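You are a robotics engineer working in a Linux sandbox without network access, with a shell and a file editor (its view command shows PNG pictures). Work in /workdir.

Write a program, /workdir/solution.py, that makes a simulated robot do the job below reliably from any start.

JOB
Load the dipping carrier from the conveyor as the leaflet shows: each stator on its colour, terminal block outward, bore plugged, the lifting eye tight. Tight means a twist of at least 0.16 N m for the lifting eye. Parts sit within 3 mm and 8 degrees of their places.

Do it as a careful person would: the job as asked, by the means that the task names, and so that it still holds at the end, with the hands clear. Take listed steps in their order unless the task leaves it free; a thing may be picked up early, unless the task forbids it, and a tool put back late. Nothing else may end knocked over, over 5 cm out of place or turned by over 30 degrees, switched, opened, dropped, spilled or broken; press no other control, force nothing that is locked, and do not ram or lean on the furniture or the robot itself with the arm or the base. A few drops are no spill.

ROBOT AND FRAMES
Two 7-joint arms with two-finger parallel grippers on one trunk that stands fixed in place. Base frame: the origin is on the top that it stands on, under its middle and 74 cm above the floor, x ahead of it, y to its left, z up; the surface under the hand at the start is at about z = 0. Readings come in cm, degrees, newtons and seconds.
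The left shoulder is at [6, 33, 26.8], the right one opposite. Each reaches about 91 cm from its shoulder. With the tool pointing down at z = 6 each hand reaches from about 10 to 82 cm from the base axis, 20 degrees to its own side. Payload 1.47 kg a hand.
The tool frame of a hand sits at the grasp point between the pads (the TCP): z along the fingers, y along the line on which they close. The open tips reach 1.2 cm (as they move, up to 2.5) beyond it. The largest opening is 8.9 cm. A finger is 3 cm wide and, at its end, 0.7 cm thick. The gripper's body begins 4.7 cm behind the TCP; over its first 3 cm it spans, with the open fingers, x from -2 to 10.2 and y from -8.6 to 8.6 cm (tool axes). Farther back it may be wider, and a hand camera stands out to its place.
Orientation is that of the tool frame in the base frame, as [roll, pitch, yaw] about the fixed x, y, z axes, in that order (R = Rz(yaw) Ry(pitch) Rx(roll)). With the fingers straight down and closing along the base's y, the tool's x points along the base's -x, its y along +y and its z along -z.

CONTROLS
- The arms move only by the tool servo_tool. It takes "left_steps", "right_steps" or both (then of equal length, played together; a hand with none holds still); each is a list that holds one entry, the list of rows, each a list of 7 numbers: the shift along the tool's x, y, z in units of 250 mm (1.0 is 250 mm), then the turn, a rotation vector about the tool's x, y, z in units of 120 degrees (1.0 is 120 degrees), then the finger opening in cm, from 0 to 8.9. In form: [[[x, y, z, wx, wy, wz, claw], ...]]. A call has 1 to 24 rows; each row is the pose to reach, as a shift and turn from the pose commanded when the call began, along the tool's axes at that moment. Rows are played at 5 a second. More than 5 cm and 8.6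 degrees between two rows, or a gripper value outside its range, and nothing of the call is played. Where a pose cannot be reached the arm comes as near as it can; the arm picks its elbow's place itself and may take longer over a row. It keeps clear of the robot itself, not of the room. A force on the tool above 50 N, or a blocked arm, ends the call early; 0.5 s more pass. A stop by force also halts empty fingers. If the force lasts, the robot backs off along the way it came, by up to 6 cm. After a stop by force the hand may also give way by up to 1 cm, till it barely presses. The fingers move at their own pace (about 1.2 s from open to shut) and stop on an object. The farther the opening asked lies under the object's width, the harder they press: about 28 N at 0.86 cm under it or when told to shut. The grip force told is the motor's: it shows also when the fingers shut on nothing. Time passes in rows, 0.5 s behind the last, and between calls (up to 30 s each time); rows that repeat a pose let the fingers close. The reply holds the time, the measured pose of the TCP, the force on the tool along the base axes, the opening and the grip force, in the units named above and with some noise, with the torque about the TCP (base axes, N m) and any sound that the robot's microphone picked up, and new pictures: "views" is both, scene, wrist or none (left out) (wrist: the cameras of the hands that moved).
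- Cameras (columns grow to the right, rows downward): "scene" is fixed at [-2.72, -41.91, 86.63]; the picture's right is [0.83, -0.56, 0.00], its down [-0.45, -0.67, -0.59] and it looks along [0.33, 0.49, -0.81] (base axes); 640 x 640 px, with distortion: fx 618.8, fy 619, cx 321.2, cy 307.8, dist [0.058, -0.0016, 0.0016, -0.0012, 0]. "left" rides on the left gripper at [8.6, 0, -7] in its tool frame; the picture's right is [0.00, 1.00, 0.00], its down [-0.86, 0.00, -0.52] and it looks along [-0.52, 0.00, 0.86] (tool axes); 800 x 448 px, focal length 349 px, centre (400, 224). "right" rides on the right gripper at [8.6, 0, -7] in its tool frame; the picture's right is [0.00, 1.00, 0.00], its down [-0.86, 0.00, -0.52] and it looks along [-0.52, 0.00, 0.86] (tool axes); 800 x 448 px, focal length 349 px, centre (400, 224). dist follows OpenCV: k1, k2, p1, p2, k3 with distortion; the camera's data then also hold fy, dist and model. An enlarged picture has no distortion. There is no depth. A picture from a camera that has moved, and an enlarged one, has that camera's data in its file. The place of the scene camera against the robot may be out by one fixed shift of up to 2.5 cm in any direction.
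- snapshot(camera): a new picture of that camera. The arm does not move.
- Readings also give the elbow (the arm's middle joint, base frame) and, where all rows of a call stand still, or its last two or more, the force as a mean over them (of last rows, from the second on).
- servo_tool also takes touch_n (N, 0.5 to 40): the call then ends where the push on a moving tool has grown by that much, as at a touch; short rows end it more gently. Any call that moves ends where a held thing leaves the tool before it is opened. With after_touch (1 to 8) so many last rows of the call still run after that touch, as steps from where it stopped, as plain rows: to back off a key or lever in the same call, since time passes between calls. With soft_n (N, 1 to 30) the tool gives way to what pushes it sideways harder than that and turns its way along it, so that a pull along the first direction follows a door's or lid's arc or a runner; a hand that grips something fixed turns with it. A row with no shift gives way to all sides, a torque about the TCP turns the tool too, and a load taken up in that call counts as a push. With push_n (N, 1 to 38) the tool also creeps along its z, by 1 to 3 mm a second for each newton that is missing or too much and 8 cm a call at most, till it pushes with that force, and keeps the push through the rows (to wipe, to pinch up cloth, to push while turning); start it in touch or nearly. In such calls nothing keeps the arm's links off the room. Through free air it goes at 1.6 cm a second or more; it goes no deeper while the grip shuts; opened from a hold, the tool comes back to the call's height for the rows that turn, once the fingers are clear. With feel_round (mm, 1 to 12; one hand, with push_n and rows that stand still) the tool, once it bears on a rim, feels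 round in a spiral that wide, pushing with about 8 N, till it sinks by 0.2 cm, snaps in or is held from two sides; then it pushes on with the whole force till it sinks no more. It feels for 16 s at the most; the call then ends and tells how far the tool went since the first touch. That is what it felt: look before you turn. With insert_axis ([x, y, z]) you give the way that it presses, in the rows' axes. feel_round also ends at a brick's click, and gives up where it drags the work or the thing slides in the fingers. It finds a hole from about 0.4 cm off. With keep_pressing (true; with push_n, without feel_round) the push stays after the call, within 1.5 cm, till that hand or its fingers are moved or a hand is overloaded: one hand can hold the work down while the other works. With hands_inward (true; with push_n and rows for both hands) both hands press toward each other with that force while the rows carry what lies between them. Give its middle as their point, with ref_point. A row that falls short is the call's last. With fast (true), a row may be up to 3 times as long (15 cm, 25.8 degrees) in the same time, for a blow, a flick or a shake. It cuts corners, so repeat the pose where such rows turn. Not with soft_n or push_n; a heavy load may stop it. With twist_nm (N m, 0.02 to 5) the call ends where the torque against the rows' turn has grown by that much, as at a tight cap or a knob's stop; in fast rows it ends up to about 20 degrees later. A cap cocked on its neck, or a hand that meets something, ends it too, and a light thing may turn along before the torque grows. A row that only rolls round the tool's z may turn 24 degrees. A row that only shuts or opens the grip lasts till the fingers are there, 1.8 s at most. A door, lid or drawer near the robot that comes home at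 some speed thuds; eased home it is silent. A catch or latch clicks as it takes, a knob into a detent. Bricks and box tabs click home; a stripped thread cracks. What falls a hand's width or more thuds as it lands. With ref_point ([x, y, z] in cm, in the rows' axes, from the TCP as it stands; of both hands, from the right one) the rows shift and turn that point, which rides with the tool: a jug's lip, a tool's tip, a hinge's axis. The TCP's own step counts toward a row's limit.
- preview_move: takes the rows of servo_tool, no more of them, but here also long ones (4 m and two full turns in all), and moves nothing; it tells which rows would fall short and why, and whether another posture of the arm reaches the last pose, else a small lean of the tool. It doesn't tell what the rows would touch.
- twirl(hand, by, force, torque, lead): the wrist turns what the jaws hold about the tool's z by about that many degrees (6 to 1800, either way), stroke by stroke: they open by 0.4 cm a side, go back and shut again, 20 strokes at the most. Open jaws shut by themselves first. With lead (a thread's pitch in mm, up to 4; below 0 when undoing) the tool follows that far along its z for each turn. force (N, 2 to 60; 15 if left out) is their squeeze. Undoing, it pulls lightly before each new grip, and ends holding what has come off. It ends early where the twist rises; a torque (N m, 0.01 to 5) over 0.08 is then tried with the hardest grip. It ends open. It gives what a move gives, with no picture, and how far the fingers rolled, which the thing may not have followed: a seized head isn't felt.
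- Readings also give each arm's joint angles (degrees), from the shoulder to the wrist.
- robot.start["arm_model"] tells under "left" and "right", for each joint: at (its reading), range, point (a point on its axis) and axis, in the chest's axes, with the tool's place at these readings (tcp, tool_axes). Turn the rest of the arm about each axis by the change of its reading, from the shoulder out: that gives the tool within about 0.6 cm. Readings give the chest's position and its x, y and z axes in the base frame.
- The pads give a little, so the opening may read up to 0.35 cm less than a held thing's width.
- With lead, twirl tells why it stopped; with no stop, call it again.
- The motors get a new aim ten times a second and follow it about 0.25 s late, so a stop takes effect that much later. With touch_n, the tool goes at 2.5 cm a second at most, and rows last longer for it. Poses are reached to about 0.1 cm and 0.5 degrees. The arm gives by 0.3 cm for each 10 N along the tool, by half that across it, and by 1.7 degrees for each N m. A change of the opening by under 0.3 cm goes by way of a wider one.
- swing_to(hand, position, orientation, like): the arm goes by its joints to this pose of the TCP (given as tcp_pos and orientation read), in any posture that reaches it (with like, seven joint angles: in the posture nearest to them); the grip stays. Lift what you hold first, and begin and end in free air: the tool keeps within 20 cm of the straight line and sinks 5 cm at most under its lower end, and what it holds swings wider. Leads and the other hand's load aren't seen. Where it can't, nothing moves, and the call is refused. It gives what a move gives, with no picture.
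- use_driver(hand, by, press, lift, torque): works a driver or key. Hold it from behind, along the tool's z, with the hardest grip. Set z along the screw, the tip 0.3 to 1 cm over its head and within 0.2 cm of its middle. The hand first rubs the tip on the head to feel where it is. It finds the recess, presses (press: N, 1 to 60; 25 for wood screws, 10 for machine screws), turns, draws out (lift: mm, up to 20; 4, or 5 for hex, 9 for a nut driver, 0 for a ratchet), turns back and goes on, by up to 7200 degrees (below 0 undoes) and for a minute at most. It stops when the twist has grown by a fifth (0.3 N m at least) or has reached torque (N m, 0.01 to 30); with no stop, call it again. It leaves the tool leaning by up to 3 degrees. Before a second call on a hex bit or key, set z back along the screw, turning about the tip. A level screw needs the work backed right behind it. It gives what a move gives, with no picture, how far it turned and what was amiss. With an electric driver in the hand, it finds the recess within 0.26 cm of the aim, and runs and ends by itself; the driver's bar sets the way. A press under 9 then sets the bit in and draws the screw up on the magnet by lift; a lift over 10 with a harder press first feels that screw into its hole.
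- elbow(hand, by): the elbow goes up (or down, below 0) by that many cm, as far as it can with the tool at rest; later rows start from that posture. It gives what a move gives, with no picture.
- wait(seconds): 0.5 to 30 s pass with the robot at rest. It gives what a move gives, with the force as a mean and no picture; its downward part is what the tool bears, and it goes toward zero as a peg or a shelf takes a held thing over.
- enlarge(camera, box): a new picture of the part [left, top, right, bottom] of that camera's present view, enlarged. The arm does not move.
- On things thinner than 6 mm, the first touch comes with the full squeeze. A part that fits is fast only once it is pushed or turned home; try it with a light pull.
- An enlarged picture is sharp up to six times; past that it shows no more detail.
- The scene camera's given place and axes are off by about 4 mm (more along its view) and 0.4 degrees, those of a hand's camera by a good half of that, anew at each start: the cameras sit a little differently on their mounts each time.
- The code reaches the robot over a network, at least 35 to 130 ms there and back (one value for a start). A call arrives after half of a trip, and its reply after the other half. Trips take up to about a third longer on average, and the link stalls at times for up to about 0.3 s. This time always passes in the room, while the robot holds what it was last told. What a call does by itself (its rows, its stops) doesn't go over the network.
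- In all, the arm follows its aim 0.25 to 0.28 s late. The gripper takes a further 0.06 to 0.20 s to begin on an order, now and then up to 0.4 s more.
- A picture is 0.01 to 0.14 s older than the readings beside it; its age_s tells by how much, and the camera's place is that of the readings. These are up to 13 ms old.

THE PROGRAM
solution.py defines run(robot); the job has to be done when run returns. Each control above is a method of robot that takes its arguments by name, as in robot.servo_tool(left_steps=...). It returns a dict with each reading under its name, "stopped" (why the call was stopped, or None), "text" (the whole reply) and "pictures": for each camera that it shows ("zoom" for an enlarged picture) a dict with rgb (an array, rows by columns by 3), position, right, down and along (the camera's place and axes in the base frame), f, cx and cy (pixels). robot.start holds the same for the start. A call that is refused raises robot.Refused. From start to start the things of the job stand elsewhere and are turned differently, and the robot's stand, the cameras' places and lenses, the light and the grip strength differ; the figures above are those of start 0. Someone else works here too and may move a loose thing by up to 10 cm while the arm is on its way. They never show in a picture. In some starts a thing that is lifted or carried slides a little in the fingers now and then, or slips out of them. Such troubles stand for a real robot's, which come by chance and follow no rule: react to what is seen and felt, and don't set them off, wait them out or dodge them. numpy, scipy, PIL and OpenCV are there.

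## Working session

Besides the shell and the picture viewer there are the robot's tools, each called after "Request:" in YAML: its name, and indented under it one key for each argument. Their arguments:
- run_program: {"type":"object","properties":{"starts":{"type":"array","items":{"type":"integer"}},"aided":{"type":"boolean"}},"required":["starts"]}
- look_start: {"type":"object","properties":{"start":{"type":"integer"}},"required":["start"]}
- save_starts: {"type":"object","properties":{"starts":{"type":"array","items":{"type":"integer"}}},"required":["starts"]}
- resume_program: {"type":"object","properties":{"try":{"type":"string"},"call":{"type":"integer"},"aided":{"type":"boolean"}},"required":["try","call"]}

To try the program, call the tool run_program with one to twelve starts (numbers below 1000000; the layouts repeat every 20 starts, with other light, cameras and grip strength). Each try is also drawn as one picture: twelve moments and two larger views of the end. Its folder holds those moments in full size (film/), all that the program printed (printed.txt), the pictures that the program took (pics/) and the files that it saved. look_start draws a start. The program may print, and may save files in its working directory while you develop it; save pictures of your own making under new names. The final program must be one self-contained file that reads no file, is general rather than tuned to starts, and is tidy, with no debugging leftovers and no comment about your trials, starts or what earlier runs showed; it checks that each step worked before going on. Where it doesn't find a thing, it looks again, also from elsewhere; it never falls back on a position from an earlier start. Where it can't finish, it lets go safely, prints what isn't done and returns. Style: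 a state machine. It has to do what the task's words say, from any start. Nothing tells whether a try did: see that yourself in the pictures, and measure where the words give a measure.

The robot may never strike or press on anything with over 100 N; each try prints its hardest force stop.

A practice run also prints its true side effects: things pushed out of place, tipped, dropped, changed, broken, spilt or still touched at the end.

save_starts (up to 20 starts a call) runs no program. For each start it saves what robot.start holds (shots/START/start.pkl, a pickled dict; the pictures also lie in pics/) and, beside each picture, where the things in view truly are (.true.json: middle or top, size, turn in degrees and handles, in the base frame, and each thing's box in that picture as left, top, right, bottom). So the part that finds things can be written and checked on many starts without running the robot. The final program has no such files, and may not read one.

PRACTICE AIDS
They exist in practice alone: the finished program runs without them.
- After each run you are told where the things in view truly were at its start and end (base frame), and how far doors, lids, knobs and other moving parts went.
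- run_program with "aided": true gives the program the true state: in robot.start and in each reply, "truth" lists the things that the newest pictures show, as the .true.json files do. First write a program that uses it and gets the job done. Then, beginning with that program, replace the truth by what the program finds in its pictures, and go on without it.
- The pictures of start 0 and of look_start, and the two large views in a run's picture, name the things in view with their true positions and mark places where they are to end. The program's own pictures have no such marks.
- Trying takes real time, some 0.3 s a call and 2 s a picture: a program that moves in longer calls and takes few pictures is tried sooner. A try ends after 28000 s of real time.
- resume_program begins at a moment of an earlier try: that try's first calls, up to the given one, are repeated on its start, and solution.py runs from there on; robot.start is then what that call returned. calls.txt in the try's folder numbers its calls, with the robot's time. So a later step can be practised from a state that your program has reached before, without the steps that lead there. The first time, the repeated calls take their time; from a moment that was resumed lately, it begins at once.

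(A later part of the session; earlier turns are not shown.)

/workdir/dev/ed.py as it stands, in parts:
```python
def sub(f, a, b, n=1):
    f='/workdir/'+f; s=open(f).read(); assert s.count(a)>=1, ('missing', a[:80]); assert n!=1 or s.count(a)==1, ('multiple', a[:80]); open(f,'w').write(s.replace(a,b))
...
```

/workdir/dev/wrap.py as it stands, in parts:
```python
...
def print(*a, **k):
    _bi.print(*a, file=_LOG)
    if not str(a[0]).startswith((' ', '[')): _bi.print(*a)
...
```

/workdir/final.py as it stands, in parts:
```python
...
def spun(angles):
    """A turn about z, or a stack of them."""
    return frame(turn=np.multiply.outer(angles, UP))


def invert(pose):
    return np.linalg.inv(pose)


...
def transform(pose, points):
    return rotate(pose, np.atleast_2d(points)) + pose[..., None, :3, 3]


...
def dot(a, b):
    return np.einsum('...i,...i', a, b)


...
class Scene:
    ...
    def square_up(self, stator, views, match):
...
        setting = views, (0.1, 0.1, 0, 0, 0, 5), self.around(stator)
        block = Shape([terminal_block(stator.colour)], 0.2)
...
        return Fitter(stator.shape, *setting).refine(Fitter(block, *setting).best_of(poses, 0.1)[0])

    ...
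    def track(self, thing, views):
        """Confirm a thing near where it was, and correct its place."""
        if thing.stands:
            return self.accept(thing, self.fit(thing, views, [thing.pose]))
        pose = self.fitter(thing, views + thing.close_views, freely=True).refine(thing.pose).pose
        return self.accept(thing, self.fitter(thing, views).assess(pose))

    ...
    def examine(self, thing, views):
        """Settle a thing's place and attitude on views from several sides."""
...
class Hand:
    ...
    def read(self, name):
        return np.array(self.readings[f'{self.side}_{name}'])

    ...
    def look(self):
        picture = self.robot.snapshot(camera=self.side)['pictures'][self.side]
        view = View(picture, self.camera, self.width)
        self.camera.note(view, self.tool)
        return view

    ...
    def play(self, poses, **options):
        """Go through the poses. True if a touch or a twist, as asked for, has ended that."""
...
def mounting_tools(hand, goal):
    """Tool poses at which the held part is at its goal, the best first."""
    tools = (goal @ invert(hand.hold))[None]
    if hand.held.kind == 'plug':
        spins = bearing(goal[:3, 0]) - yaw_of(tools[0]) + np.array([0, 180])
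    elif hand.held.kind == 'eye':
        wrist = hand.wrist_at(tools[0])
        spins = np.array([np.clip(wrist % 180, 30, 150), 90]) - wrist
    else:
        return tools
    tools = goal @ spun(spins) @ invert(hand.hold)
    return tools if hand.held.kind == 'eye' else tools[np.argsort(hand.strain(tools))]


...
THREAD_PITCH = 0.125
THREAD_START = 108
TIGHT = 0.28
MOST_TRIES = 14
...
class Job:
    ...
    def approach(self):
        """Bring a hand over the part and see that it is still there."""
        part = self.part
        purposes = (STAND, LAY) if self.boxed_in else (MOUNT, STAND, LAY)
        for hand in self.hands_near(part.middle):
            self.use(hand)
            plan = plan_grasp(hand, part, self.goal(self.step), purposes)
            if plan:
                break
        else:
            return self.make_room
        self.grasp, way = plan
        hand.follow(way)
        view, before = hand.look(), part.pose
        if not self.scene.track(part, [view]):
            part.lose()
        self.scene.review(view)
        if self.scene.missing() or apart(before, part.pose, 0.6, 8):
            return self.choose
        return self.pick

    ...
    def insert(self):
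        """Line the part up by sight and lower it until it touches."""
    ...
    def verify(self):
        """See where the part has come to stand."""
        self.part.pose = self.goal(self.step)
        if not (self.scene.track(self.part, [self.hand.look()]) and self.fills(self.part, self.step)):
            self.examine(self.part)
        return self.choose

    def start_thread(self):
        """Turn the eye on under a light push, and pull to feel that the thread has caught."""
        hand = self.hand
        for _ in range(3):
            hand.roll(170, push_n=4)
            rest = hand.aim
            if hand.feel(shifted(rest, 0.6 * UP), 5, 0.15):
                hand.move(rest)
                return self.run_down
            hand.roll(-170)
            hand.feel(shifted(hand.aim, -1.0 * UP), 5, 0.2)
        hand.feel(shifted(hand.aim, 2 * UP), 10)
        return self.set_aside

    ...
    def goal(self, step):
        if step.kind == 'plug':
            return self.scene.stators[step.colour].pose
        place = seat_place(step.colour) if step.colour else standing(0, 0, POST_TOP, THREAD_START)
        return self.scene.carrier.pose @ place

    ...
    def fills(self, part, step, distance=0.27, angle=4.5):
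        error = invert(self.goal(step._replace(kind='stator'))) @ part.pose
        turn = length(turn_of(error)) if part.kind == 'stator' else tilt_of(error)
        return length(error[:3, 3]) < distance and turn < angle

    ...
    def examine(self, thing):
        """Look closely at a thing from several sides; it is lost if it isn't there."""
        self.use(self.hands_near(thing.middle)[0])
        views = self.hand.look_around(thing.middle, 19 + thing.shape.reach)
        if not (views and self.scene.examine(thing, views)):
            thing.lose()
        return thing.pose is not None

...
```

```bash
cd /workdir && cat src/b_models.py src/c_vision.py
```

```text
# ---------------------------------------------------------------- shapes
# A solid gives its signed distance, points on its surface, and its outline as wires:
# rows of (point, direction, radius), where radius 0 is a sharp edge and any other
# radius one flank of a round bar.

def wire(points, directions, radius=0.0):
    rows = np.column_stack([points, np.broadcast_to(directions, points.shape)])
    flanks = (radius, -radius) if radius else (0.0,)
    return np.vstack([np.column_stack([rows, np.full(len(rows), r)]) for r in flanks])


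def round_about(radius, spacing):
    return toward(steps(0, 360, min(90, np.degrees(spacing / radius))))


class Solid:
    def __init__(self, colour=None, place=np.eye(4), outlined=True):
        self.colour, self.place, self.outlined = colour, place, outlined
        self.inverse = invert(place)


class Tube(Solid):
    def __init__(self, radius, low, high, bore=0.0, **looks):
        super().__init__(**looks)
        self.radius, self.low, self.high, self.bore = radius, low, high, bore

    def distance(self, points):
        r, z = np.hypot(points[..., 0], points[..., 1]), points[..., 2]
        side = np.maximum(r - self.radius, self.bore - r) if self.bore else r - self.radius
        return np.maximum(side, np.maximum(self.low - z, z - self.high))

    def surface(self, spacing):
        rings = [(self.radius, z) for z in steps(self.low, self.high, spacing)]
        rings += [(r, z) for r in steps(self.bore, self.radius, spacing)
                  for z in (self.low, self.high)]
        return np.vstack([r * round_about(r, spacing) + z * UP for r, z in rings])

    def outline(self, spacing):
        out = round_about(self.radius, spacing)
        rims = [wire(self.radius * out + z * UP, np.cross(UP, out)) for z in (self.low, self.high)]
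        if self.high - self.low < 1.0:
            return rims[1]
        axis = steps(self.low, self.high, spacing)[:, None] * UP
        return np.vstack(rims + [wire(axis, UP, self.radius)])


class Ring(Solid):
    def __init__(self, radius, thickness, **looks):
        super().__init__(**looks)
        self.radius, self.half = radius, thickness / 2

    def distance(self, points):
        r = np.hypot(points[..., 0], points[..., 1])
        return np.hypot(r - self.radius, points[..., 2]) - self.half

    def surface(self, spacing):
        out = round_about(self.radius, spacing)
        return np.vstack([(self.radius + r) * out + z * UP
                          for r, z, _ in self.half * toward(steps(0, 360, 60))])

    def outline(self, spacing):
        out = round_about(self.radius, spacing)
        return wire(self.radius * out, np.cross(UP, out), self.half)


class Box(Solid):
    def __init__(self, corner, opposite, **looks):
        super().__init__(**looks)
        self.low, self.high = np.minimum(corner, opposite), np.maximum(corner, opposite)

    def distance(self, points):
        beyond = np.maximum(self.low - points, points - self.high)
        return length(np.maximum(beyond, 0)) + np.minimum(beyond.max(-1), 0)

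    def lattice(self, spacing, filled):
        return grid(*[steps(low, high, spacing) if axis in filled else (low, high)
                      for axis, (low, high) in enumerate(zip(self.low, self.high))])

    def surface(self, spacing):
        return np.vstack([self.lattice(spacing, face) for face in ((0, 1), (0, 2), (1, 2))])

    def outline(self, spacing):
        return np.vstack([wire(self.lattice(min(spacing, side / 4), [axis]), np.eye(3)[axis])
                          for axis, side in enumerate(self.high - self.low)])


class Shape:
    """Solids that make up one thing. Its origin is under its middle when it stands."""
    RAY = np.cumsum(np.linspace(0.12, 0.6, 22))
    SIDES = unit(np.random.default_rng(0).normal(size=(160, 3)))

    def __init__(self, solids, spacing):
        self.solids, self.spacing, self.shown = solids, spacing, {}
        wires = [(s.place, s.outline(0.7 * spacing)) for s in solids if s.outlined]
        wires = np.vstack([np.column_stack([transform(place, w[:, :3]), rotate(place, w[:, 3:6]),
                                            w[:, 6]]) for place, w in wires])
        self.wires = wires[(wires[:, 6] != 0) | (self.distance(wires[:, :3]) > -0.02)]
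        patches = [transform(s.place, s.surface(spacing)) for s in solids]
        patches = [points[self.distance(points) > -0.02] for points in patches]
        self.points = np.vstack(patches + [self.wires[self.wires[:, 6] == 0, :3]])
        painted = [(point, s.colour) for s, patch in zip(solids, patches) if s.colour
                   for point in patch]
        self.spots = np.reshape([point for point, _ in painted], (-1, 3))
        self.colours = np.array([COLOURS.index(colour) for _, colour in painted], int)
        self.size = np.ptp(self.points, axis=0)
        self.middle = self.points.min(0) + self.size / 2
        self.reach = length(self.points - self.middle).max()

    def distance(self, points):
        return np.min([s.distance(transform(s.inverse, points)) for s in self.solids], 0)

    def contour(self, eye):
        """The outline's points as seen from `eye` (one place or a stack of them)."""
        centre, along, radius = self.wires[:, :3], self.wires[:, 3:6], self.wires[:, 6:]
        sight = eye[..., None, :] - centre
        sight = sight - along * dot(sight, along)[..., None]
        near = radius ** 2 / np.maximum(dot(sight, sight)[..., None], radius ** 2 + 1e-9)
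        return centre + near * sight + radius * np.sqrt(1 - near) * unit(np.cross(along, sight))

    def exposed(self, points, eye):
        rays = points[:, None] + unit(eye - points)[:, None] * self.RAY[:, None]
        return self.distance(rays).min(1) > -0.02

    def exposure(self, eyes):
        """Which outline points and which coloured spots show, roughly, to each of the eyes."""
        sides = ((eyes - self.middle) @ self.SIDES.T).argmax(1)
        for side in set(sides) - set(self.shown):
            eye = self.middle + (15 + 2 * self.reach) * self.SIDES[side]
            self.shown[side] = self.exposed(np.vstack([self.contour(eye), self.spots]), eye)
        return np.hsplit(np.array([self.shown[side] for side in sides]), [len(self.wires)])

    def gap(self, pose, cloud):
        """Least distance, up to 3 cm, from the table and a cloud of (x, y, z, margin) rows."""
        points = transform(invert(pose), cloud[:, :3])
        near = (abs(points - self.middle) < self.size / 2 + 3).all(1)
        table = transform(pose, self.points)[:, 2].min()
        return (self.distance(points[near]) - cloud[near, 3]).min(initial=min(table, 3.0))


COLOURS = [*SEATS, 'copper', 'brass', 'white']


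def seat_place(colour):
    return frame(SEAT_RADIUS * toward(SEATS[colour]) + PLATE_TOP * UP, (0, 0, SEATS[colour]))


def pins(place):
    return [Tube(0.28, 0, PIN_HEIGHT, place=place @ frame(3.04 * toward(angle)), outlined=False)
            for angle in (45, 135, 225, 315)]


def terminal_block(colour):
    return Box((1.68, -1.0, 5.0), (2.55, 1.0, 6.07), colour=colour)


def stator_shape(colour):
    """A stator with its terminal block toward x."""
    return Shape([Tube(2.68, 1.0, 4.05, bore=1.52),
                  Tube(2.71, 2.6, 4.1, bore=2.3, colour=colour),
                  Ring(2.03, 0.75, colour='copper', place=frame((0, 0, 4.58))),
                  Ring(2.03, 0.75, colour='copper', place=frame((0, 0, 0.46))),
                  terminal_block(colour)], 0.7)


def plug_shape():
    return Shape([Tube(1.45, 0, 4.95, colour='white'), Tube(0.8, 4.95, 7.15, colour='white')], 0.55)


def eye_shape():
    """The lifting eye with its ring in the plane of x and z."""
    return Shape([Tube(1.3, 0, 1.35, colour='brass'),
                  Ring(1.7, 0.92, colour='brass', place=frame((0, 0, 3.36), (90, 0, 0)))], 0.5)


def carrier_shape():
    solids = [Tube(11.45, 0, PLATE_TOP - 0.01), Tube(0.69, 1.0, POST_TOP),
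              Tube(0.4, POST_TOP, STUD_TOP, outlined=False)]
    for colour in SEATS:
        solids += [Tube(3.33, -0.1, 0, colour=colour, place=seat_place(colour))]
        solids += pins(seat_place(colour))
    return Shape(solids, 1.0)


def leaflet_shape():
    """The leaning card and its prop; the origin is the middle of its front edge."""
    return Shape([Box((0, -21, -0.1), (30, 21, 0), colour='white', place=frame(turn=(0, -62, 0))),
                  Box((13, -21, 0), (19, 21, 21), outlined=False)], 2.0)


def conveyor_shape():
    """The conveyor along x with its pallets and motor; the origin is under the first pallet."""
    last = PALLET_PITCH * (len(SEATS) - 1)
    solids = [Box((-7.4, -4.9, 0), (last + 14.5, 4.9, 5.2)),
              Box((-4.8, -4.6, 5.2), (last + 4.8, 4.6, PALLET_TOP)),
              Box((last + 9.5, -20, 0), (last + 15.5, -4.9, 6.5))]
    for x in np.linspace(0, last, len(SEATS)):
        solids += pins(frame((x, 0, PALLET_TOP)))
    return Shape(solids, 0.9)


def trunk_shape():
    """The robot's own fixed parts: the mast, and the arms' feet and columns."""
    solids = [Tube(5.5, 0, 6), Tube(4, 6, 11), Box((-13, -3.2, 11), (5.5, 3.2, 15)),
              Box((-6, -2, 15), (0, 2, 60))]
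    for x, y in SHOULDERS.values():
        place = frame((x, y, 0))
        solids += [Tube(6.4, 0, 1, place=place), Tube(4.6, 1, 32, place=place)]
    return Shape(solids, 1.2)


def tip_reach(opening):
    """How far the finger tips stand beyond the TCP."""
    return np.sqrt(5.2 ** 2 - (opening / 2 - 1) ** 2) - 2.68


@lru_cache(maxsize=None)
def gripper_shape(opening):
    tip = tip_reach(opening)
    solids = [Box((-2.1, -4.2, -8), (2.1, 4.2, -4.7)), Box((-3.4, -5.0, -16), (3.4, 5.0, -8)),
              Box((-5.7, -2, -12.5), (-3, 2, -8.7)), Box((7.3, -1.4, -10.4), (10.8, 1.4, -6.9)),
              Box((3, -0.7, -14), (8, 0.7, -9.5)), Box((-4.8, -4.8, -29), (4.8, 4.8, -16))]
    for side in (-1, 1):
        y = side * opening / 2
        solids += [Box((-1.55, y, tip - 4.2), (1.55, y + 0.7 * side, tip)),
                   Box((-1.3, y, tip - 4.5), (1.3, y + 1.4 * side, tip - 1.4)),
                   Box((-1.9, y, tip - 6.5), (1.9, y + 2.0 * side, tip - 4.2)),
                   Box((-1.9, y, -9), (1.9, y + 4.2 * side, tip - 5.4))]
    return Shape(solids, 1.5)


# Wherever the arm's wrist can be; it stands off to one side of the tool's axis.
WRIST = Shape([Ring(7.6, 11.5, place=frame(-24.7 * UP))], 2.0)
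# ---------------------------------------------------------------- seeing

HUES = {'blue': (224, 14), 'red': (358, 7), 'green': (131, 22), 'yellow': (45, 7),
        'copper': (19, 8), 'brass': (40, 10)}
TABLE_TINT = np.array([0.94, 0.99, 1.07])
CAMERA_MOUNT = frame(CAMERA_PLACE, (0, -CAMERA_PITCH, 0)) @ frame(turn=(0, 0, 90))
RANDOM = np.random.default_rng(1)

Match = namedtuple('Match', 'pose colour edges seen worth')


def ramp(values, low, high):
    return np.clip((values - low) / (high - low), 0, 1)


def balanced(rgb):
    """A picture with its cast removed and the table's brightness at 1."""
    image = cv2.GaussianBlur(rgb.astype(np.float32), (0, 0), 0.7)
    dull = image[::4, ::4].reshape(-1, 3)
    dull = dull[(dull.min(1) > np.maximum(45, 0.6 * dull.max(1))) & (dull.max(1) < 240)]
    if len(dull) < 100:
        return image / 100
    level = np.percentile(dull.mean(1), 35)
    table = dull[dull.mean(1) < 1.25 * level]
    tint = np.median(table / table.mean(1, keepdims=True), 0)
    return (image * TABLE_TINT / (tint * level)).astype(np.float32)


def likeness(image):
    """How much each pixel looks like each of COLOURS, from 0 to 1."""
    hue, saturation, value = cv2.split(cv2.cvtColor(image, cv2.COLOR_RGB2HSV))
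    vivid = ramp(saturation, 0.2, 0.36) * ramp(value, 0.15, 0.3)
    maps = [vivid * np.exp(-0.5 * (wrap(hue - middle) / spread) ** 2)
            for middle, spread in HUES.values()]
    warmth = np.log((image[..., 0] + 0.01) / (image[..., 2] + 0.01))
    maps.append(ramp(warmth, -0.08, -0.02) * ramp(saturation, 0.25, 0.15) * ramp(value, 0.4, 0.8))
    return np.dstack(maps).astype(np.float16)


class View:
    """One picture of a hand camera."""
    COARSE = 3

    def __init__(self, picture, camera, opening):
        self.camera, self.focal = camera, picture['f']
        self.centre = np.array([picture['cx'], picture['cy']]) - 0.5
        axes = np.column_stack([picture[key] for key in ('right', 'down', 'along')])
        self.given = frame(picture['position'], turn_of(axes))
        self.image = balanced(picture['rgb'])
        self.likeness = likeness(self.image)
        self.clear = self.between_fingers(gripper_shape(round(opening, 1)))
        self.fields, self.depth = {}, None

    @property
    def pose(self):
        return self.camera.bias @ self.given @ self.camera.mount

    def pixels(self, points):
        """Pixels of points that are given in the camera's frame."""
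        return points[..., :2] / np.maximum(points[..., 2:], 0.1) * self.focal + self.centre

    def lookup(self, pixels):
        """Rows and columns of the pixels, and whether the room shows there."""
        height, width = self.clear.shape
        columns = np.clip(pixels[..., 0] + 0.5, 0, width - 1).astype(int)
        rows = np.clip(pixels[..., 1] + 0.5, 0, height - 1).astype(int)
        return rows, columns, self.clear[rows, columns]

    def sight(self, points):
        """Rows and columns of points in the camera's frame, and whether nothing hides them."""
        rows, columns, clear = self.lookup(self.pixels(points))
        if self.depth is not None:
            clear &= points[..., 2] < self.depth[rows // self.COARSE, columns // self.COARSE]
        return rows, columns, clear

    def shows(self, point):
        return self.sight(transform(invert(self.pose), point))[2][0]

    def between_fingers(self, gripper):
        """A mask of the picture without its border and the fingers."""
        mask = np.zeros(self.image.shape[:2], np.uint8)
        mask[3:-3, 3:-3] = 1
        from_tool = invert(CAMERA_MOUNT @ self.camera.mount)
        for box in gripper.solids[-8:]:
            corners = self.pixels(transform(from_tool, box.lattice(1, [])))
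            cv2.fillConvexPoly(mask, cv2.convexHull(corners.round().astype(np.int32)), 0)
        return cv2.erode(mask, np.ones((3, 3), np.uint8)) > 0

    def behind(self, things):
        """The same view, knowing how far it can see before it meets one of the things."""
        view = copy(self)
        empty = np.full(np.add(self.clear.shape, self.COARSE) // self.COARSE, 1e4, np.float32)
        view.depth = empty.copy()
        for thing in things:
            points = transform(invert(self.pose) @ thing.pose, thing.shape.points)
            rows, columns, clear = self.sight(points)
            depths = np.maximum(points[:, 2], 5)
            radii = (0.6 * thing.shape.spacing * self.focal / self.COARSE / depths).round()
            for radius in np.unique(radii[clear]).astype(int):
                layer, these = empty.copy(), clear & (radii == radius)
                np.minimum.at(layer, (rows[these] // self.COARSE, columns[these] // self.COARSE),
                              depths[these] + 1.0 + thing.margin)
                disc = cv2.getStructuringElement(cv2.MORPH_ELLIPSE, (2 * radius + 1,) * 2)
                view.depth = np.minimum(view.depth, cv2.erode(layer, disc))
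        return view

    def edge_field(self, blur):
        """Vectors as long as an edge is sure, from 0 to 1, at twice the edge's direction."""
        level = int(np.clip(np.round(np.log2(max(blur, 0.5))), -1, 3))
        if level not in self.fields:
            dx, dy = (cv2.Sobel(self.image, cv2.CV_32F, *d) / 8 for d in ((1, 0), (0, 1)))
            xx, yy, xy = dot(dx, dx), dot(dy, dy), dot(dx, dy)
            field = np.dstack([yy - xx, -2 * xy]) / (xx + yy + 0.045 ** 2)[..., None]
            if level >= 0:
                field = 1.4 ** level * cv2.GaussianBlur(field, (0, 0), 2 ** level)
            self.fields[level] = field.astype(np.float16)
        return self.fields[level]

    def trace(self, shape, poses):
        """The camera's place in the shape's frame, the shape's outline in its own and in the
        camera's frame, and the outline's direction in the picture."""
        relative = invert(self.pose) @ poses
        eye = invert(relative)[..., :3, 3]
        contour = shape.contour(eye)
        points = transform(relative, contour)
        ahead = transform(relative, contour + 0.05 * shape.wires[:, 3:6])
        return eye, contour, points, unit(self.pixels(ahead) - self.pixels(points))

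    def agreement(self, shape, poses, blur):
        """For a stack of poses: the colours' and the edges' agreement, and the share seen."""
        eyes, contour, points, along = self.trace(shape, poses)
        outline_shown, spots_shown = shape.exposure(eyes)
        if len(poses) == 1:
            outline_shown = shape.exposed(contour[0], eyes[0])[None]
        rows, columns, clear = self.sight(points)
        field = self.edge_field(blur * self.focal / length(eyes - shape.middle).mean())
        x, y = along[..., 0], along[..., 1]
        support = dot(field[rows, columns], np.stack([x * x - y * y, 2 * x * y], -1))
        counted = outline_shown & clear
        edges = (support * counted).sum(1) / (counted.sum(1) + 2)
        seen = counted.sum(1) / np.maximum(outline_shown.sum(1), 1)
        rows, columns, clear = self.sight(transform(invert(self.pose) @ poses, shape.spots))
        counted = spots_shown & clear
        alike = self.likeness[rows, columns, shape.colours].astype(np.float32)
        return (alike * counted).sum(1) / (counted.sum(1) + 2), edges, seen

    def nearest_edges(self, shape, pose, window):
        """Outline points, the picture's edges within `window` cm of them, and their normals."""
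        eye, contour, points, along = self.trace(shape, pose)
        keep = self.sight(points)[2] & shape.exposed(contour, eye)
        contour, pixels = contour[keep], self.pixels(points[keep])
        normals = along[keep, ::-1] * (1, -1)
        if not len(contour):
            return contour, pixels, normals
        window = max(2.0, window * self.focal / length(eye - shape.middle))
        offsets = np.arange(-window - 1.5, window + 1.6, 0.25)
        lines = (pixels[:, None] + normals[:, None] * offsets[:, None]).astype(np.float32)
        profile = cv2.remap(self.image, lines, None, cv2.INTER_CUBIC,
                            borderMode=cv2.BORDER_REPLICATE)
        slope = length(profile[:, 6:] - profile[:, :-6])
        inner, offsets = slope[:, 1:-1], offsets[4:-4]
        peaks = (inner >= slope[:, :-2]) & (inner > slope[:, 2:]) & (inner > 0.06)
        peaks &= self.lookup(lines[:, 4:-4])[2]
        worth = peaks * np.sqrt(inner) * np.exp(-(offsets / window) ** 2)
        found = worth.max(1) > 0
        pixels = pixels + normals * offsets[worth.argmax(1), None]
        return contour[found], pixels[found], normals[found]


class Fitter:
    """Fits a shape to views. `spread` tells how far it may be off in shift and turn along
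    `axes`; `others` are the things that can hide it and that it can't be inside of."""

    def __init__(self, shape, views, spread, others=(), axes=np.eye(4)):
        self.shape, self.spread, self.others, self.axes = shape, np.array(spread), others, axes
        self.views = [view.behind(others) for view in views]
        self.range = max(spread[:3])

    def nudged(self, poses, changes):
        """Poses shifted, and turned about the shape's middle."""
        middle = transform(poses, self.shape.middle)[..., 0, :]
        shift, turn = rotate(self.axes, changes[..., :3]), rotate(self.axes, changes[..., 3:])
        return frame(middle + shift, turn) @ frame(-middle) @ poses

    def overlap(self, poses):
        """How deep the shape is in the table or in other things, from 0 to 1."""
        points = transform(poses, self.shape.points[::len(self.shape.points) // 36 | 1])
        gaps = points[..., 2]
        middle = points.mean((0, 1))
        for other in self.others:
            if other.distance(middle) < length(points - middle).max():
                gaps = np.minimum(gaps, other.distance(points) + other.margin)
        return ramp(ramp(-gaps, 0.2, 0.7).mean(1), 0, 0.3)

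    def judge(self, poses, blur):
        scores = [view.agreement(self.shape, poses, blur) for view in self.views]
        colour, edges, seen = np.swapaxes(scores, 0, 1)
        weights, seen = seen / (seen.sum(0) + 0.02), seen.sum(0)
        colour, edges = (colour * weights).sum(0), (edges * weights).sum(0)
        worth = (0.7 * colour + edges) * seen / (seen + 0.08 * len(self.views))
        return Match(poses, colour, edges, seen, worth - 0.7 * self.overlap(poses))

    def assess(self, pose):
        return Match(*(values[0] for values in self.judge(pose[None], 0)))

    def best_of(self, poses, blur, count=1):
        return poses[np.argsort(-self.judge(poses, blur).worth)[:count]]

    def evolve(self, poses, rounds=7, count=120):
        """Random search from the given poses, in ever smaller steps."""
        for scale in np.geomspace(1, 0.1, rounds):
            best = self.best_of(poses, 0.5 * self.range * scale ** 0.6, round(2 + 18 * scale))
            parents = best[RANDOM.integers(len(best), size=count)]
            changes = RANDOM.normal(size=(count, 6)) * scale * self.spread
            poses = np.vstack([best, self.nudged(parents, changes)])
        return self.best_of(poses, 0.1 * self.range)[0]

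    def refine(self, pose, camera=None):
        """Draw the outline onto the pictures' edges; with `camera`, true its mount as well."""
        scales = np.concatenate([self.spread, [0.3 if camera else 0] * 6])
        free = np.flatnonzero(scales)
        for window, noise in ((0.5 * self.range, 2.0), (0.15, 1.0), (0.1, 0.6), (0.1, 0.5)):
            pairs = [(view.pose, view.pixels, *view.nearest_edges(self.shape, pose, window))
                     for view in self.views]

            def misfit(values):
                change = np.bincount(free, values, 12) * scales
                moved, mount = self.nudged(pose, change[:6]), frame(change[6:9], change[9:])
                errors = [dot(project(transform(invert(eye @ mount) @ moved, points)) - edges, normals)
                          for eye, project, points, edges, normals in pairs]
                return np.concatenate([0.5 * values, *errors])

            values = least_squares(misfit, np.zeros(len(free)), loss='cauchy', f_scale=noise,
                                   max_nfev=12, ftol=1e-4).x
            best = np.bincount(free, values, 12) * scales
            pose = self.nudged(pose, best[:6])
            if camera:
                camera.mount = camera.mount @ frame(best[6:9], best[9:])
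        return self.assess(pose)


def blobs(views, colour, size, heights):
    """Places over the table where the views agree on a patch of a colour, best first."""
    cell = 0.6
    axes = [steps(low, high, cell) for low, high in TABLE] + [heights]
    points = grid(*axes)
    total, count = np.zeros((2, len(points)))
    for view in views:
        local = transform(invert(view.pose), points)
        rows, columns, clear = view.sight(local)
        weight = clear * 40 ** 2 / dot(local, local)
        total += weight * view.likeness[rows, columns, COLOURS.index(colour)]
        count += weight
    share = (total / (count + 0.5)).reshape([len(axis) for axis in axes]) ** 2
    near, wide = (ndimage.gaussian_filter(share, np.array([1, 1, 0]) * k * size / cell)
                  for k in (0.4, 1.0))
    response = near - 0.8 * wide
    span = round(1.5 * size / cell)
    peaks = response == ndimage.maximum_filter(response, (span, span, 2 * len(heights)))
    peaks = np.flatnonzero(peaks & (response > 0.002))
    return points[peaks[np.argsort(-response.ravel()[peaks])]]


class Camera:
    """What must be put on a hand camera's given pose to get its true one."""

    def __init__(self):
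        self.bias, self.mount = np.eye(4), np.eye(4)
        self.pairs, self.calibrated = [], False

    def note(self, view, tool):
        """Bring the given poses into line with the tool's readings."""
        self.pairs.append((view.given @ invert(CAMERA_MOUNT), tool))
        turn = frame(turn=np.mean([turn_of(b @ invert(a)) for a, b in self.pairs], 0))
        self.bias = shifted(turn, np.median([(b - turn @ a)[:3, 3] for a, b in self.pairs], 0))
```

```bash
cd /workdir && cat src/d_scene.py; cat dev/wrap.py
```

```text
# ---------------------------------------------------------------- the things and where they are

# How a kind of thing is looked for: the size of its patch of colour, where that lies on it, the
# heights that it can have, the first uncertainty of place and yaw, and what convinces: the least
# agreement of colours and of edges, and the least share of its outline in sight.
Looks = namedtuple('Looks', 'size anchor heights shift yaw colour edges seen')
LOOKS = {'carrier': Looks(6, seat_place('blue')[:3, 3], (0.7, 4), 0.8, 6, 0.3, 0.45, 0.12),
         'leaflet': Looks(22, (7, 0, 13), (13,), 3.0, 10, 0.5, 0.55, 0.25),
         'stator': Looks(5, (0, 0, 3.4), (3.2, 5, 7, 8.5, 10, 11.5), 0.6, 20, 0.36, 0.38, 0.25),
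         'plug': Looks(3, (0, 0, 3.2), (1.6, 3.4, 5.5, 7.5, 9.5), 0.6, 0, 0.3, 0.53, 0.25),
         'eye': Looks(3, (0, 0, 2.7), (1, 2.8, 5, 7, 9, 11.5), 0.6, 20, 0.35, 0.45, 0.25)}

# Changes of pose that show so little that each is tried after a fit.
NEAR_MISSES = {'stator': spun(np.arange(0, 360, 5)),
               'leaflet': frame(np.arange(-15, 15, 0.25)[:, None] * toward(90))}


class Thing:
    """A thing in the room. Its pose is None while it isn't known; `seat` is the leaflet's step
    that it has been used for."""

    def __init__(self, name, kind, shape, colour=None, pose=None, margin=0.0):
        self.name, self.kind, self.shape, self.colour = name, kind, shape, colour
        self.pose, self.margin = pose, margin
        self.last_pose = self.seat = None
        self.doubted = False
        self.close_views, self.failed_tools = [], []

    @property
    def middle(self):
        return transform(self.pose, self.shape.middle)[0]

    @property
    def last_seen(self):
        return transform(self.last_pose, self.shape.middle)[0]

    @property
    def stands(self):
        return tilt_of(self.pose) < 0.01 and np.isclose(self.pose[2, 3], LEVELS, atol=1e-3).any()

    def distance(self, points):
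        return self.shape.distance(transform(invert(self.pose), points))

    def lose(self):
        if self.pose is not None:
            self.last_pose = self.pose
        self.pose = self.seat = None
        self.doubted, self.close_views = False, []


def best(matches):
    return max(matches, key=lambda match: match.worth)


def on_level(pose):
    """The standing pose that a nearly standing one comes to, or None."""
    for level in LEVELS:
        if tilt_of(pose) < 5 and abs(pose[2, 3] - level) < 0.3:
            return standing(*pose[:2, 3], level, bearing(pose[:3, 0]))
    return None


class Scene:
    def __init__(self):
        self.carrier = Thing('carrier', 'carrier', carrier_shape(), 'blue')
        self.leaflet = Thing('leaflet', 'leaflet', leaflet_shape(), 'white', margin=1.0)
        self.stators = {colour: Thing(f'{colour} stator', 'stator', stator_shape(colour), colour)
                        for colour in SEATS}
        plug = plug_shape()
        self.plugs = [Thing('plug', 'plug', plug, 'white') for _ in SEATS]
        self.eye = Thing('lifting eye', 'eye', eye_shape(), 'brass')
        self.parts = [*self.stators.values(), *self.plugs, self.eye]
        self.loose = [self.carrier, self.leaflet, *self.parts]
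        self.conveyor = Thing('conveyor', 'fixture', conveyor_shape(), margin=0.15)
        self.fixed = [self.conveyor,
                      Thing('trunk', 'fixture', trunk_shape(), pose=np.eye(4), margin=1.5)]

    def around(self, thing):
        """The other things whose places are known."""
        return [other for other in self.loose + self.fixed if other is not thing
                and other.pose is not None and not (other.seat and self.carrier.pose is None)]

    def missing(self):
        return [thing for thing in self.loose if thing.pose is None or thing.doubted]

    def neighbour(self, part):
        """The part that comes closest to this one, or the plug in it; None if none is near."""
        points = transform(part.pose, part.shape.points)
        others = [other for other in self.parts if other is not part]
        nearest = min(others, key=lambda other: other.distance(points).min())
        if nearest.distance(points).min() > 3:
            return None
        inside = [plug for plug in self.plugs if not apart(plug.pose, nearest.pose, 1, 180)]
        return next((plug for plug in inside if plug is not part), nearest)

    def cloud(self, without=None):
        """Surface points of the known things, each with the margin to keep from it."""
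        return np.vstack([np.insert(transform(thing.pose, thing.shape.points), 3, thing.margin, 1)
                          for thing in self.around(without)])

    def fitter(self, thing, views, freely=False):
        """A fitter for the thing as it stands or, if `freely`, in any attitude."""
        looks = LOOKS[thing.kind]
        spread = [looks.shift] * 3 + [20] * 3 if freely else [looks.shift] * 2 + [0, 0, 0, looks.yaw]
        return Fitter(thing.shape, views, spread, self.around(thing))

    def fit(self, thing, views, poses, freely=False):
        """The best match at or near any of the poses."""
        fitter = self.fitter(thing, views, freely)
        starts = [fitter.evolve(np.array(poses), *((11, 300) if freely else ()))]
        match = best(fitter.refine(pose) for pose in starts + [poses[0]] * (len(poses) == 1))
        if thing.kind in NEAR_MISSES:
            pose = fitter.best_of(match.pose @ NEAR_MISSES[thing.kind], 0.1 * fitter.range)[0]
            match = best([match, fitter.refine(pose)])
        return self.square_up(thing, views, match) if thing.kind == 'stator' and not freely else match

    def square_up(self, stator, views, match):
        """Settle a standing stator's yaw on its terminal block."""
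        setting = views, (0.1, 0.1, 0, 0, 0, 5), self.around(stator)
        block = Shape([terminal_block(stator.colour)], 0.2)
        poses = match.pose @ spun(steps(-8, 8, 0.5))
        return Fitter(stator.shape, *setting).refine(Fitter(block, *setting).best_of(poses, 0.1)[0])

    def convincing(self, thing, match):
        """Whether a match is good enough, and isn't of another such thing already known."""
        looks, middle = LOOKS[thing.kind], transform(match.pose, thing.shape.middle)[0]
        taken = any(other.kind == thing.kind and length(other.middle - middle) < 2
                    for other in self.around(thing))
        return (match.colour > looks.colour and match.edges > looks.edges
                and match.seen > looks.seen and match.worth > 0.6 and not taken)

    def accept(self, thing, match):
        """Take a convincing match as the thing's place; the carrier's load goes with it."""
        if not self.convincing(thing, match):
            return False
        before = thing.last_pose if thing.pose is None else thing.pose
        for part in self.parts:
            if part.seat and thing is self.carrier:
                part.pose = match.pose @ invert(before) @ part.pose
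        thing.pose = match.pose
        if thing.kind == 'plug' and before is not None:  # Its spin doesn't show.
            thing.pose = match.pose @ spun(-turn_of(invert(before) @ match.pose)[2])
        return True

    def track(self, thing, views):
        """Confirm a thing near where it was, and correct its place."""
        if thing.stands:
            return self.accept(thing, self.fit(thing, views, [thing.pose]))
        pose = self.fitter(thing, views + thing.close_views, freely=True).refine(thing.pose).pose
        return self.accept(thing, self.fitter(thing, views).assess(pose))

    def centre(self, thing, view):
        """Track what a part is to go onto. The held part may hide a stator's terminal block,
        so a stator's yaw is kept."""
        if thing is self.carrier:
            return self.track(thing, [view])
        fitter = Fitter(thing.shape, [view], (0.3, 0.3, 0, 0, 0, 0), self.around(thing))
        return self.accept(thing, fitter.refine(fitter.evolve(thing.pose[None])))

    def examine(self, thing, views):
        """Settle a thing's place and attitude on views from several sides."""
        if thing not in self.parts:
            return self.track(thing, views)
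        match = best([self.fit(thing, views, [thing.pose], freely=True),
                      self.tumbled(thing, views, thing.middle)])
        pose = on_level(match.pose)
        thing.close_views = views if pose is None else []
        return self.accept(thing, match if pose is None else self.fit(thing, views, [pose]))

    def review(self, view):
        """Give up the places of loose things that a view should show well and doesn't."""
        for thing in self.loose:
            if thing.pose is not None and not thing.seat and view.shows(thing.middle):
                match = self.fitter(thing, [view]).assess(thing.pose)
                if match.seen > 0.7 and match.edges < 0.2 and match.colour < 0.3:
                    thing.lose()

    def calibrate(self, camera, views):
        """Find how a camera sits on its mount from its views of the carrier."""
        fitter = self.fitter(self.carrier, views)
        for _ in range(2):
            self.carrier.pose = fitter.refine(self.carrier.pose, camera).pose
        camera.calibrated = True

    def place_conveyor(self):
        """The conveyor lies under the row of stators, as they stand at first."""
        row = np.array([stator.pose[:3, 3] for stator in self.stators.values()])
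        row = row[np.isclose(row[:, 2], PALLET_TOP)]
        if self.conveyor.pose is None and len(row) > 1:
            row = row[np.argsort(length(row - self.carrier.middle))]
            self.conveyor.pose = standing(*row[0, :2], 0, bearing(row[-1] - row[0]))

    def floor(self, place):
        on_plate = self.carrier.pose is not None and self.carrier.distance((*place[:2], 0.3)) < 0
        return PLATE_TOP if on_plate else 0.0

    def upright(self, thing, views, spot):
        """The best match of a thing that stands on the first view's line of sight to a spot."""
        looks, eye = LOOKS[thing.kind], views[0].pose[:3, 3]
        levels = (self.floor(spot), PALLET_TOP) if thing in self.parts else (0.0,)
        heights = RANDOM.choice(levels, (700, 1)) + looks.anchor[2]
        places = eye + (spot - eye) * (heights - eye[2]) / (spot[2] - eye[2])
        places += RANDOM.normal(size=places.shape) * (looks.shift, looks.shift, 0)
        poses = frame(places, RANDOM.uniform(0, 360, heights.shape) * UP)
        return self.fit(thing, views, poses @ frame(np.negative(looks.anchor)))

    def tumbled(self, thing, views, spot):
        """The best match of a part in any attitude at a spot."""
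        turns = Rotation.from_quat(RANDOM.normal(size=(1500, 4))).as_rotvec(degrees=True)
        poses = frame(spot + RANDOM.normal(size=turns.shape) * 0.5, turns)
        anchor = LOOKS[thing.kind].anchor
        return self.fit(thing, views, poses @ frame(np.negative(anchor)), freely=True)

    def likely_spots(self, thing, views, thoroughly):
        """The thing's last place and where its colours show best; if `thoroughly`, also where
        they show faintly near that place, and for a plug the carrier's plate, which is as pale."""
        looks, others = LOOKS[thing.kind], self.around(thing)

        def free(spots):
            return list(spots[np.min([other.distance(spots) for other in others], 0) > 0.3])

        def nearest_first(spots):
            return sorted(spots, key=lambda spot: length((spot - thing.last_seen)[:2]))

        weak = []
        if thing.last_pose is not None:
            yield thing.last_seen
        for colour in [thing.colour] + ['copper'] * (thing.kind == 'stator'):
            spots = free(blobs(views, colour, looks.size, looks.heights)[:60])
            yield from spots[:10]
            weak += spots[10:]
        if thoroughly and thing.last_pose is not None:
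            yield from nearest_first(weak)[:6]
            if thing.kind == 'plug':
                plate = grid(steps(-10, 10, 3.3), steps(-10, 10, 3.3), [2.5])
                yield from nearest_first(free(transform(self.carrier.pose, plate)))

    def find(self, thing, views, thoroughly=False):
        """Look for a thing all over the views: standing or, if `thoroughly`, in any attitude."""
        looks, matches = LOOKS[thing.kind], []
        open_views = [view.behind(self.around(thing)) for view in views]
        for spot in self.likely_spots(thing, open_views, thoroughly):
            near = sorted((view for view, free in zip(views, open_views) if free.shows(spot)),
                          key=lambda view: length(view.pose[:3, 3] - spot))[:4]
            if near:
                matches.append(self.upright(thing, near, spot))
            if len(near) > 1 and thoroughly and thing in self.parts:
                matches.append(self.tumbled(thing, near, spot))
            matches = [m for m in matches if self.convincing(thing, m) and m.seen > 0.5]
            if any(match.edges > looks.edges + 0.13 and match.seen > 1 for match in matches):
                break
        return bool(matches) and self.accept(thing, best(matches))


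# ======================= development wrapper (not in the final file)
import pickle as _pk, time as _tm, traceback as _tb
from PIL import Image as _Im
import builtins as _bi
_LOG = open('log.txt', 'w', buffering=1)
def print(*a, **k):
    _bi.print(*a, file=_LOG)
    if not str(a[0]).startswith((' ', '[')): _bi.print(*a)
np.set_printoptions(precision=2, suppress=True, linewidth=200)
_G = {'truth': [], 'n': 0, 'calls': 0, 'clock': 0, 'job': None}
def _d(T): return 'None' if T is None else f"({T[0,3]:.2f},{T[1,3]:.2f},{T[2,3]:.2f}) yaw {bearing(T[:3,0]):.1f} tilt {tilt_of(T):.1f}"
def _true(t, T):
    k = {'stator': t.colour}.get(t.kind, t.kind); c = transform(T, t.shape.middle)[0]
    L = [x for x in _G['truth'] or [] if k in x['name']]
    return (min(L, key=lambda x: length(np.array(x['centre']) - c)) if L else None), c
def _terr(t, T):
    x, c = _true(t, T)
    return '' if x is None else f"| err {c - x['centre']} yaw {x['yaw']} tilt {x['tilt']}"
class _Rob:
    def __init__(s, r): s.r = r; s.start = r.start; s.Refused = r.Refused
    def __getattr__(s, n):
        def f(**k):
            _G['calls'] += 1
            try: r = getattr(s.r, n)(**k)
            except s.Refused as e: print('      REFUSED', n, str(e)[:200]); raise
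            if 'clock' in r: _G['clock'] = r['clock']
            if r.get('truth') is not None and n in ('snapshot', 'enlarge'): _G['truth'] = r['truth']
            if n == 'preview_move' and 'short' in r['text']: print('      preview:', r['text'][:230])
            if n in ('elbow', 'swing_to'): print('      ' + n, np.round(r[k['hand'] + '_joint angles']))
            if 'feel_round' in k: print('      FEEL', r['stopped'], [l for l in r['text'].split('\n') if not l.startswith(('left_', 'right_', 'chest', 'clock'))], r[('left' if 'left_steps' in k else 'right') + '_tcp_pos'])
            if r.get('stopped'):
                h = 'left' if 'left_steps' in k else 'right'
                print('      stop:', r['stopped'].replace('the force on the tool changed by as much as was asked', 'touch').split(';')[0][:110], r.get(h + '_tcp_pos'), r.get(h + '_force'))
            for l in r.get('text', '').split('\n'):
                if l.startswith(('sound', 'heard')) or 'thud' in l: print('      ', l)
            return r
        return f
def _patch(cls, name):
    def deco(f):
        o = getattr(cls, name)
        def g(*a, **k): return f(o, *a, **k)
        g.__name__ = name; setattr(cls, name, g)
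    return deco
@_patch(View, '__init__')
def _(o, s, picture, *a): o(s, picture, *a); _G['rgb'] = picture['rgb']
@_patch(Hand, 'look')
def _(o, s, *a, **k):
    v = o(s, *a, **k); _G['n'] += 1; v.n = _G['n']
    _Im.fromarray(_G['rgb']).save(f'v{v.n:03d}.png', compress_level=1)
    _pk.dump(dict(side=s.side, given=v.given, bias=s.camera.bias, mount=s.camera.mount, focal=v.focal, centre=v.centre, width=s.width, tool=s.tool, truth=_G['truth'],
                  held=s.held and s.scene.loose.index(s.held), hold=s.hold, poses=[t.pose for t in s.scene.loose], joints=s.read('joint angles')), open(f'v{v.n:03d}.pkl', 'wb'))
    print(f'    view {v.n} {s.side} {s.tool[:3,3]} yaw {yaw_of(s.tool):.0f} lean {tilt_of(s.tool @ DOWN):.0f} J {s.read("joint angles").round().astype(int)}')
    return v
@_patch(Scene, 'accept')
def _(o, s, t, m):
    ok = o(s, t, m); print(f'    {"ok " if ok else "NO "}{t.name} {_d(m.pose)} c{m.colour:.2f} e{m.edges:.2f} s{m.seen:.1f}', _terr(t, m.pose)); return ok
@_patch(Thing, 'lose')
def _(o, s): print('    LOSE', s.name, _d(s.pose), _terr(s, s.pose) if s.pose is not None else ''); return o(s)
@_patch(Hand, 'twist')
def _(o, s): r = o(s); print(f'      twist {r:.3f} yaw {yaw_of(s.tool):.1f} z {s.tool[2,3]:.2f}', s.read('force')); return r
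@_patch(Hand, 'follow_slide')
def _(o, h, v):
    old = h.hold; r = o(h, v); p = h.held
    x, c = _true(p, h.tool @ old); mid = lambda T: transform(T, p.shape.middle)[0]
    tr = '' if x is None else f"TRUE shift {rotate(invert(h.tool), x['centre'] - c)} yaw {wrap(x['yaw'] - bearing((h.tool @ old)[:3,0])):.0f} tilt {x['tilt']} (exp {tilt_of(h.tool @ old):.0f})"
    print(f'    hold v{v.n} {p.name} w{h.width} used {mid(h.hold) - mid(old)} {turn_of(h.hold @ invert(old))}', tr); return r
for _n in 'survey choose search approach make_room pick carry set_aside insert verify start_thread run_down tighten inspect recover finish'.split() + globals().get('_MORE', []):
    @_patch(Job, _n)
    def _(o, s, _n=_n):
        if _n != 'choose': print(f"[{_G['calls']} t{_G['clock']:.0f} cpu{_tm.process_time():.0f}] {_n.upper()} {s.part and s.part.name} {s.step and s.step.colour}")
        if _n == 'pick':
            g = s.grasp; T = s.part.pose @ g.relative; a = invert(g.relative)[:3, 2]
            print(f'    grasp {s.hand.side} purpose {g.purpose} cost {g.cost:.2f} width {g.width} open {g.opening} pitch {bearing([-a[2], a[0]]):.0f} lean {tilt_of(T @ DOWN):.0f} wrist {s.hand.wrist_at(T):.0f} mid {transform(invert(g.relative), s.part.shape.middle)[0] - tip_reach(g.width) * UP} roll {T[2,1]:.2f}')
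        return o(s)
def run(robot):
    job = _G['job'] = Job(_Rob(robot))
    try:
        globals().get('_setup', lambda j: None)(job)
        job.run()
    except Exception: print(_tb.format_exc())
```

```bash
cd /workdir && python3 - <<'EOF'
import sys; sys.path.insert(0,'dev')
from ed import *
print(open('dev/ed.py').read())
EOF
awk 'length>100 {print FILENAME": "FNR": "$0}' src/*.py; python3 -m pyflakes final.py 2>&1 | head
```

```text
def sub(f, a, b, n=1):
    f='/workdir/'+f; s=open(f).read(); assert s.count(a)>=1, ('missing', a[:80]); assert n!=1 or s.count(a)==1, ('multiple', a[:80]); open(f,'w').write(s.replace(a,b))
def between(f, a, z, b):
    f='/workdir/'+f; s=open(f).read(); assert s.count(a)==1,(s.count(a),a); i=s.index(a); j=s.index(z,i+len(a)) if z else len(s); open(f,'w').write(s[:i]+b+s[j:])

src/c_vision.py: 229:                 errors = [dot(project(transform(invert(eye @ mount) @ moved, points)) - edges, normals)
src/d_scene.py: 104:         spread = [looks.shift] * 3 + [20] * 3 if freely else [looks.shift] * 2 + [0, 0, 0, looks.yaw]
src/d_scene.py: 115:         return self.square_up(thing, views, match) if thing.kind == 'stator' and not freely else match
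src/g_job.py: 234:         if not (self.scene.track(self.part, [self.hand.look()]) and self.fills(self.part, self.step)):
python3.13: No module named pyflakes
```

```bash
cd /workdir && ./build.sh && diff final.py dev/final_021.py && echo same && python3 - <<'EOF'
import sys; sys.path.insert(0,'dev')
from ed import *
sub('src/c_vision.py', """                errors = [dot(project(transform(invert(eye @ mount) @ moved, points)) - edges, normals)
                          for eye, project, points, edges, normals in pairs]
""", """                errors = [dot(project(transform(invert(eye @ mount) @ moved, points)) - edges, way)
                          for eye, project, points, edges, way in pairs]
""")
sub('src/d_scene.py', """        spread = [looks.shift] * 3 + [20] * 3 if freely else [looks.shift] * 2 + [0, 0, 0, looks.yaw]
""", """        spread = [looks.shift] * 2 + ([looks.shift, 20, 20, 20] if freely else [0, 0, 0, looks.yaw])
""")
sub('src/d_scene.py', """        return self.square_up(thing, views, match) if thing.kind == 'stator' and not freely else match
""", """        if thing.kind == 'stator' and not freely:
            return self.square_up(thing, views, match)
        return match
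""")
sub('src/g_job.py', """        self.part.pose = self.goal(self.step)
        if not (self.scene.track(self.part, [self.hand.look()]) and self.fills(self.part, self.step)):
            self.examine(self.part)
""", """        part = self.part
        part.pose = self.goal(self.step)
        if not (self.scene.track(part, [self.hand.look()]) and self.fills(part, self.step)):
            self.examine(part)
""")
sub('src/g_job.py', "THREAD_START = 108", "THREAD_START = 86")
sub('src/g_job.py', "TIGHT = 0.28", "TIGHT = 0.25")
sub('src/f_plan.py', "np.clip(wrist % 180, 30, 150)", "np.clip(wrist % 180, 15, 158)")
sub('src/g_job.py', """        \"\"\"Turn the eye on under a light push, and pull to feel that the thread has caught.\"\"\"
        hand = self.hand
""", """        \"\"\"Rock the eye onto the stud and turn it under a light push; then pull, to feel that
        the thread has caught.\"\"\"
        hand = self.hand
        hand.play(hand.aim @ spun(np.repeat([4, -4, 0], 2)), push_n=4)
""")
EOF
awk 'length>100 {print FILENAME": "FNR": "$0}' src/*.py; ./build.sh dev/wrap.py
```

```text
1726 lines
same
1731 lines
```

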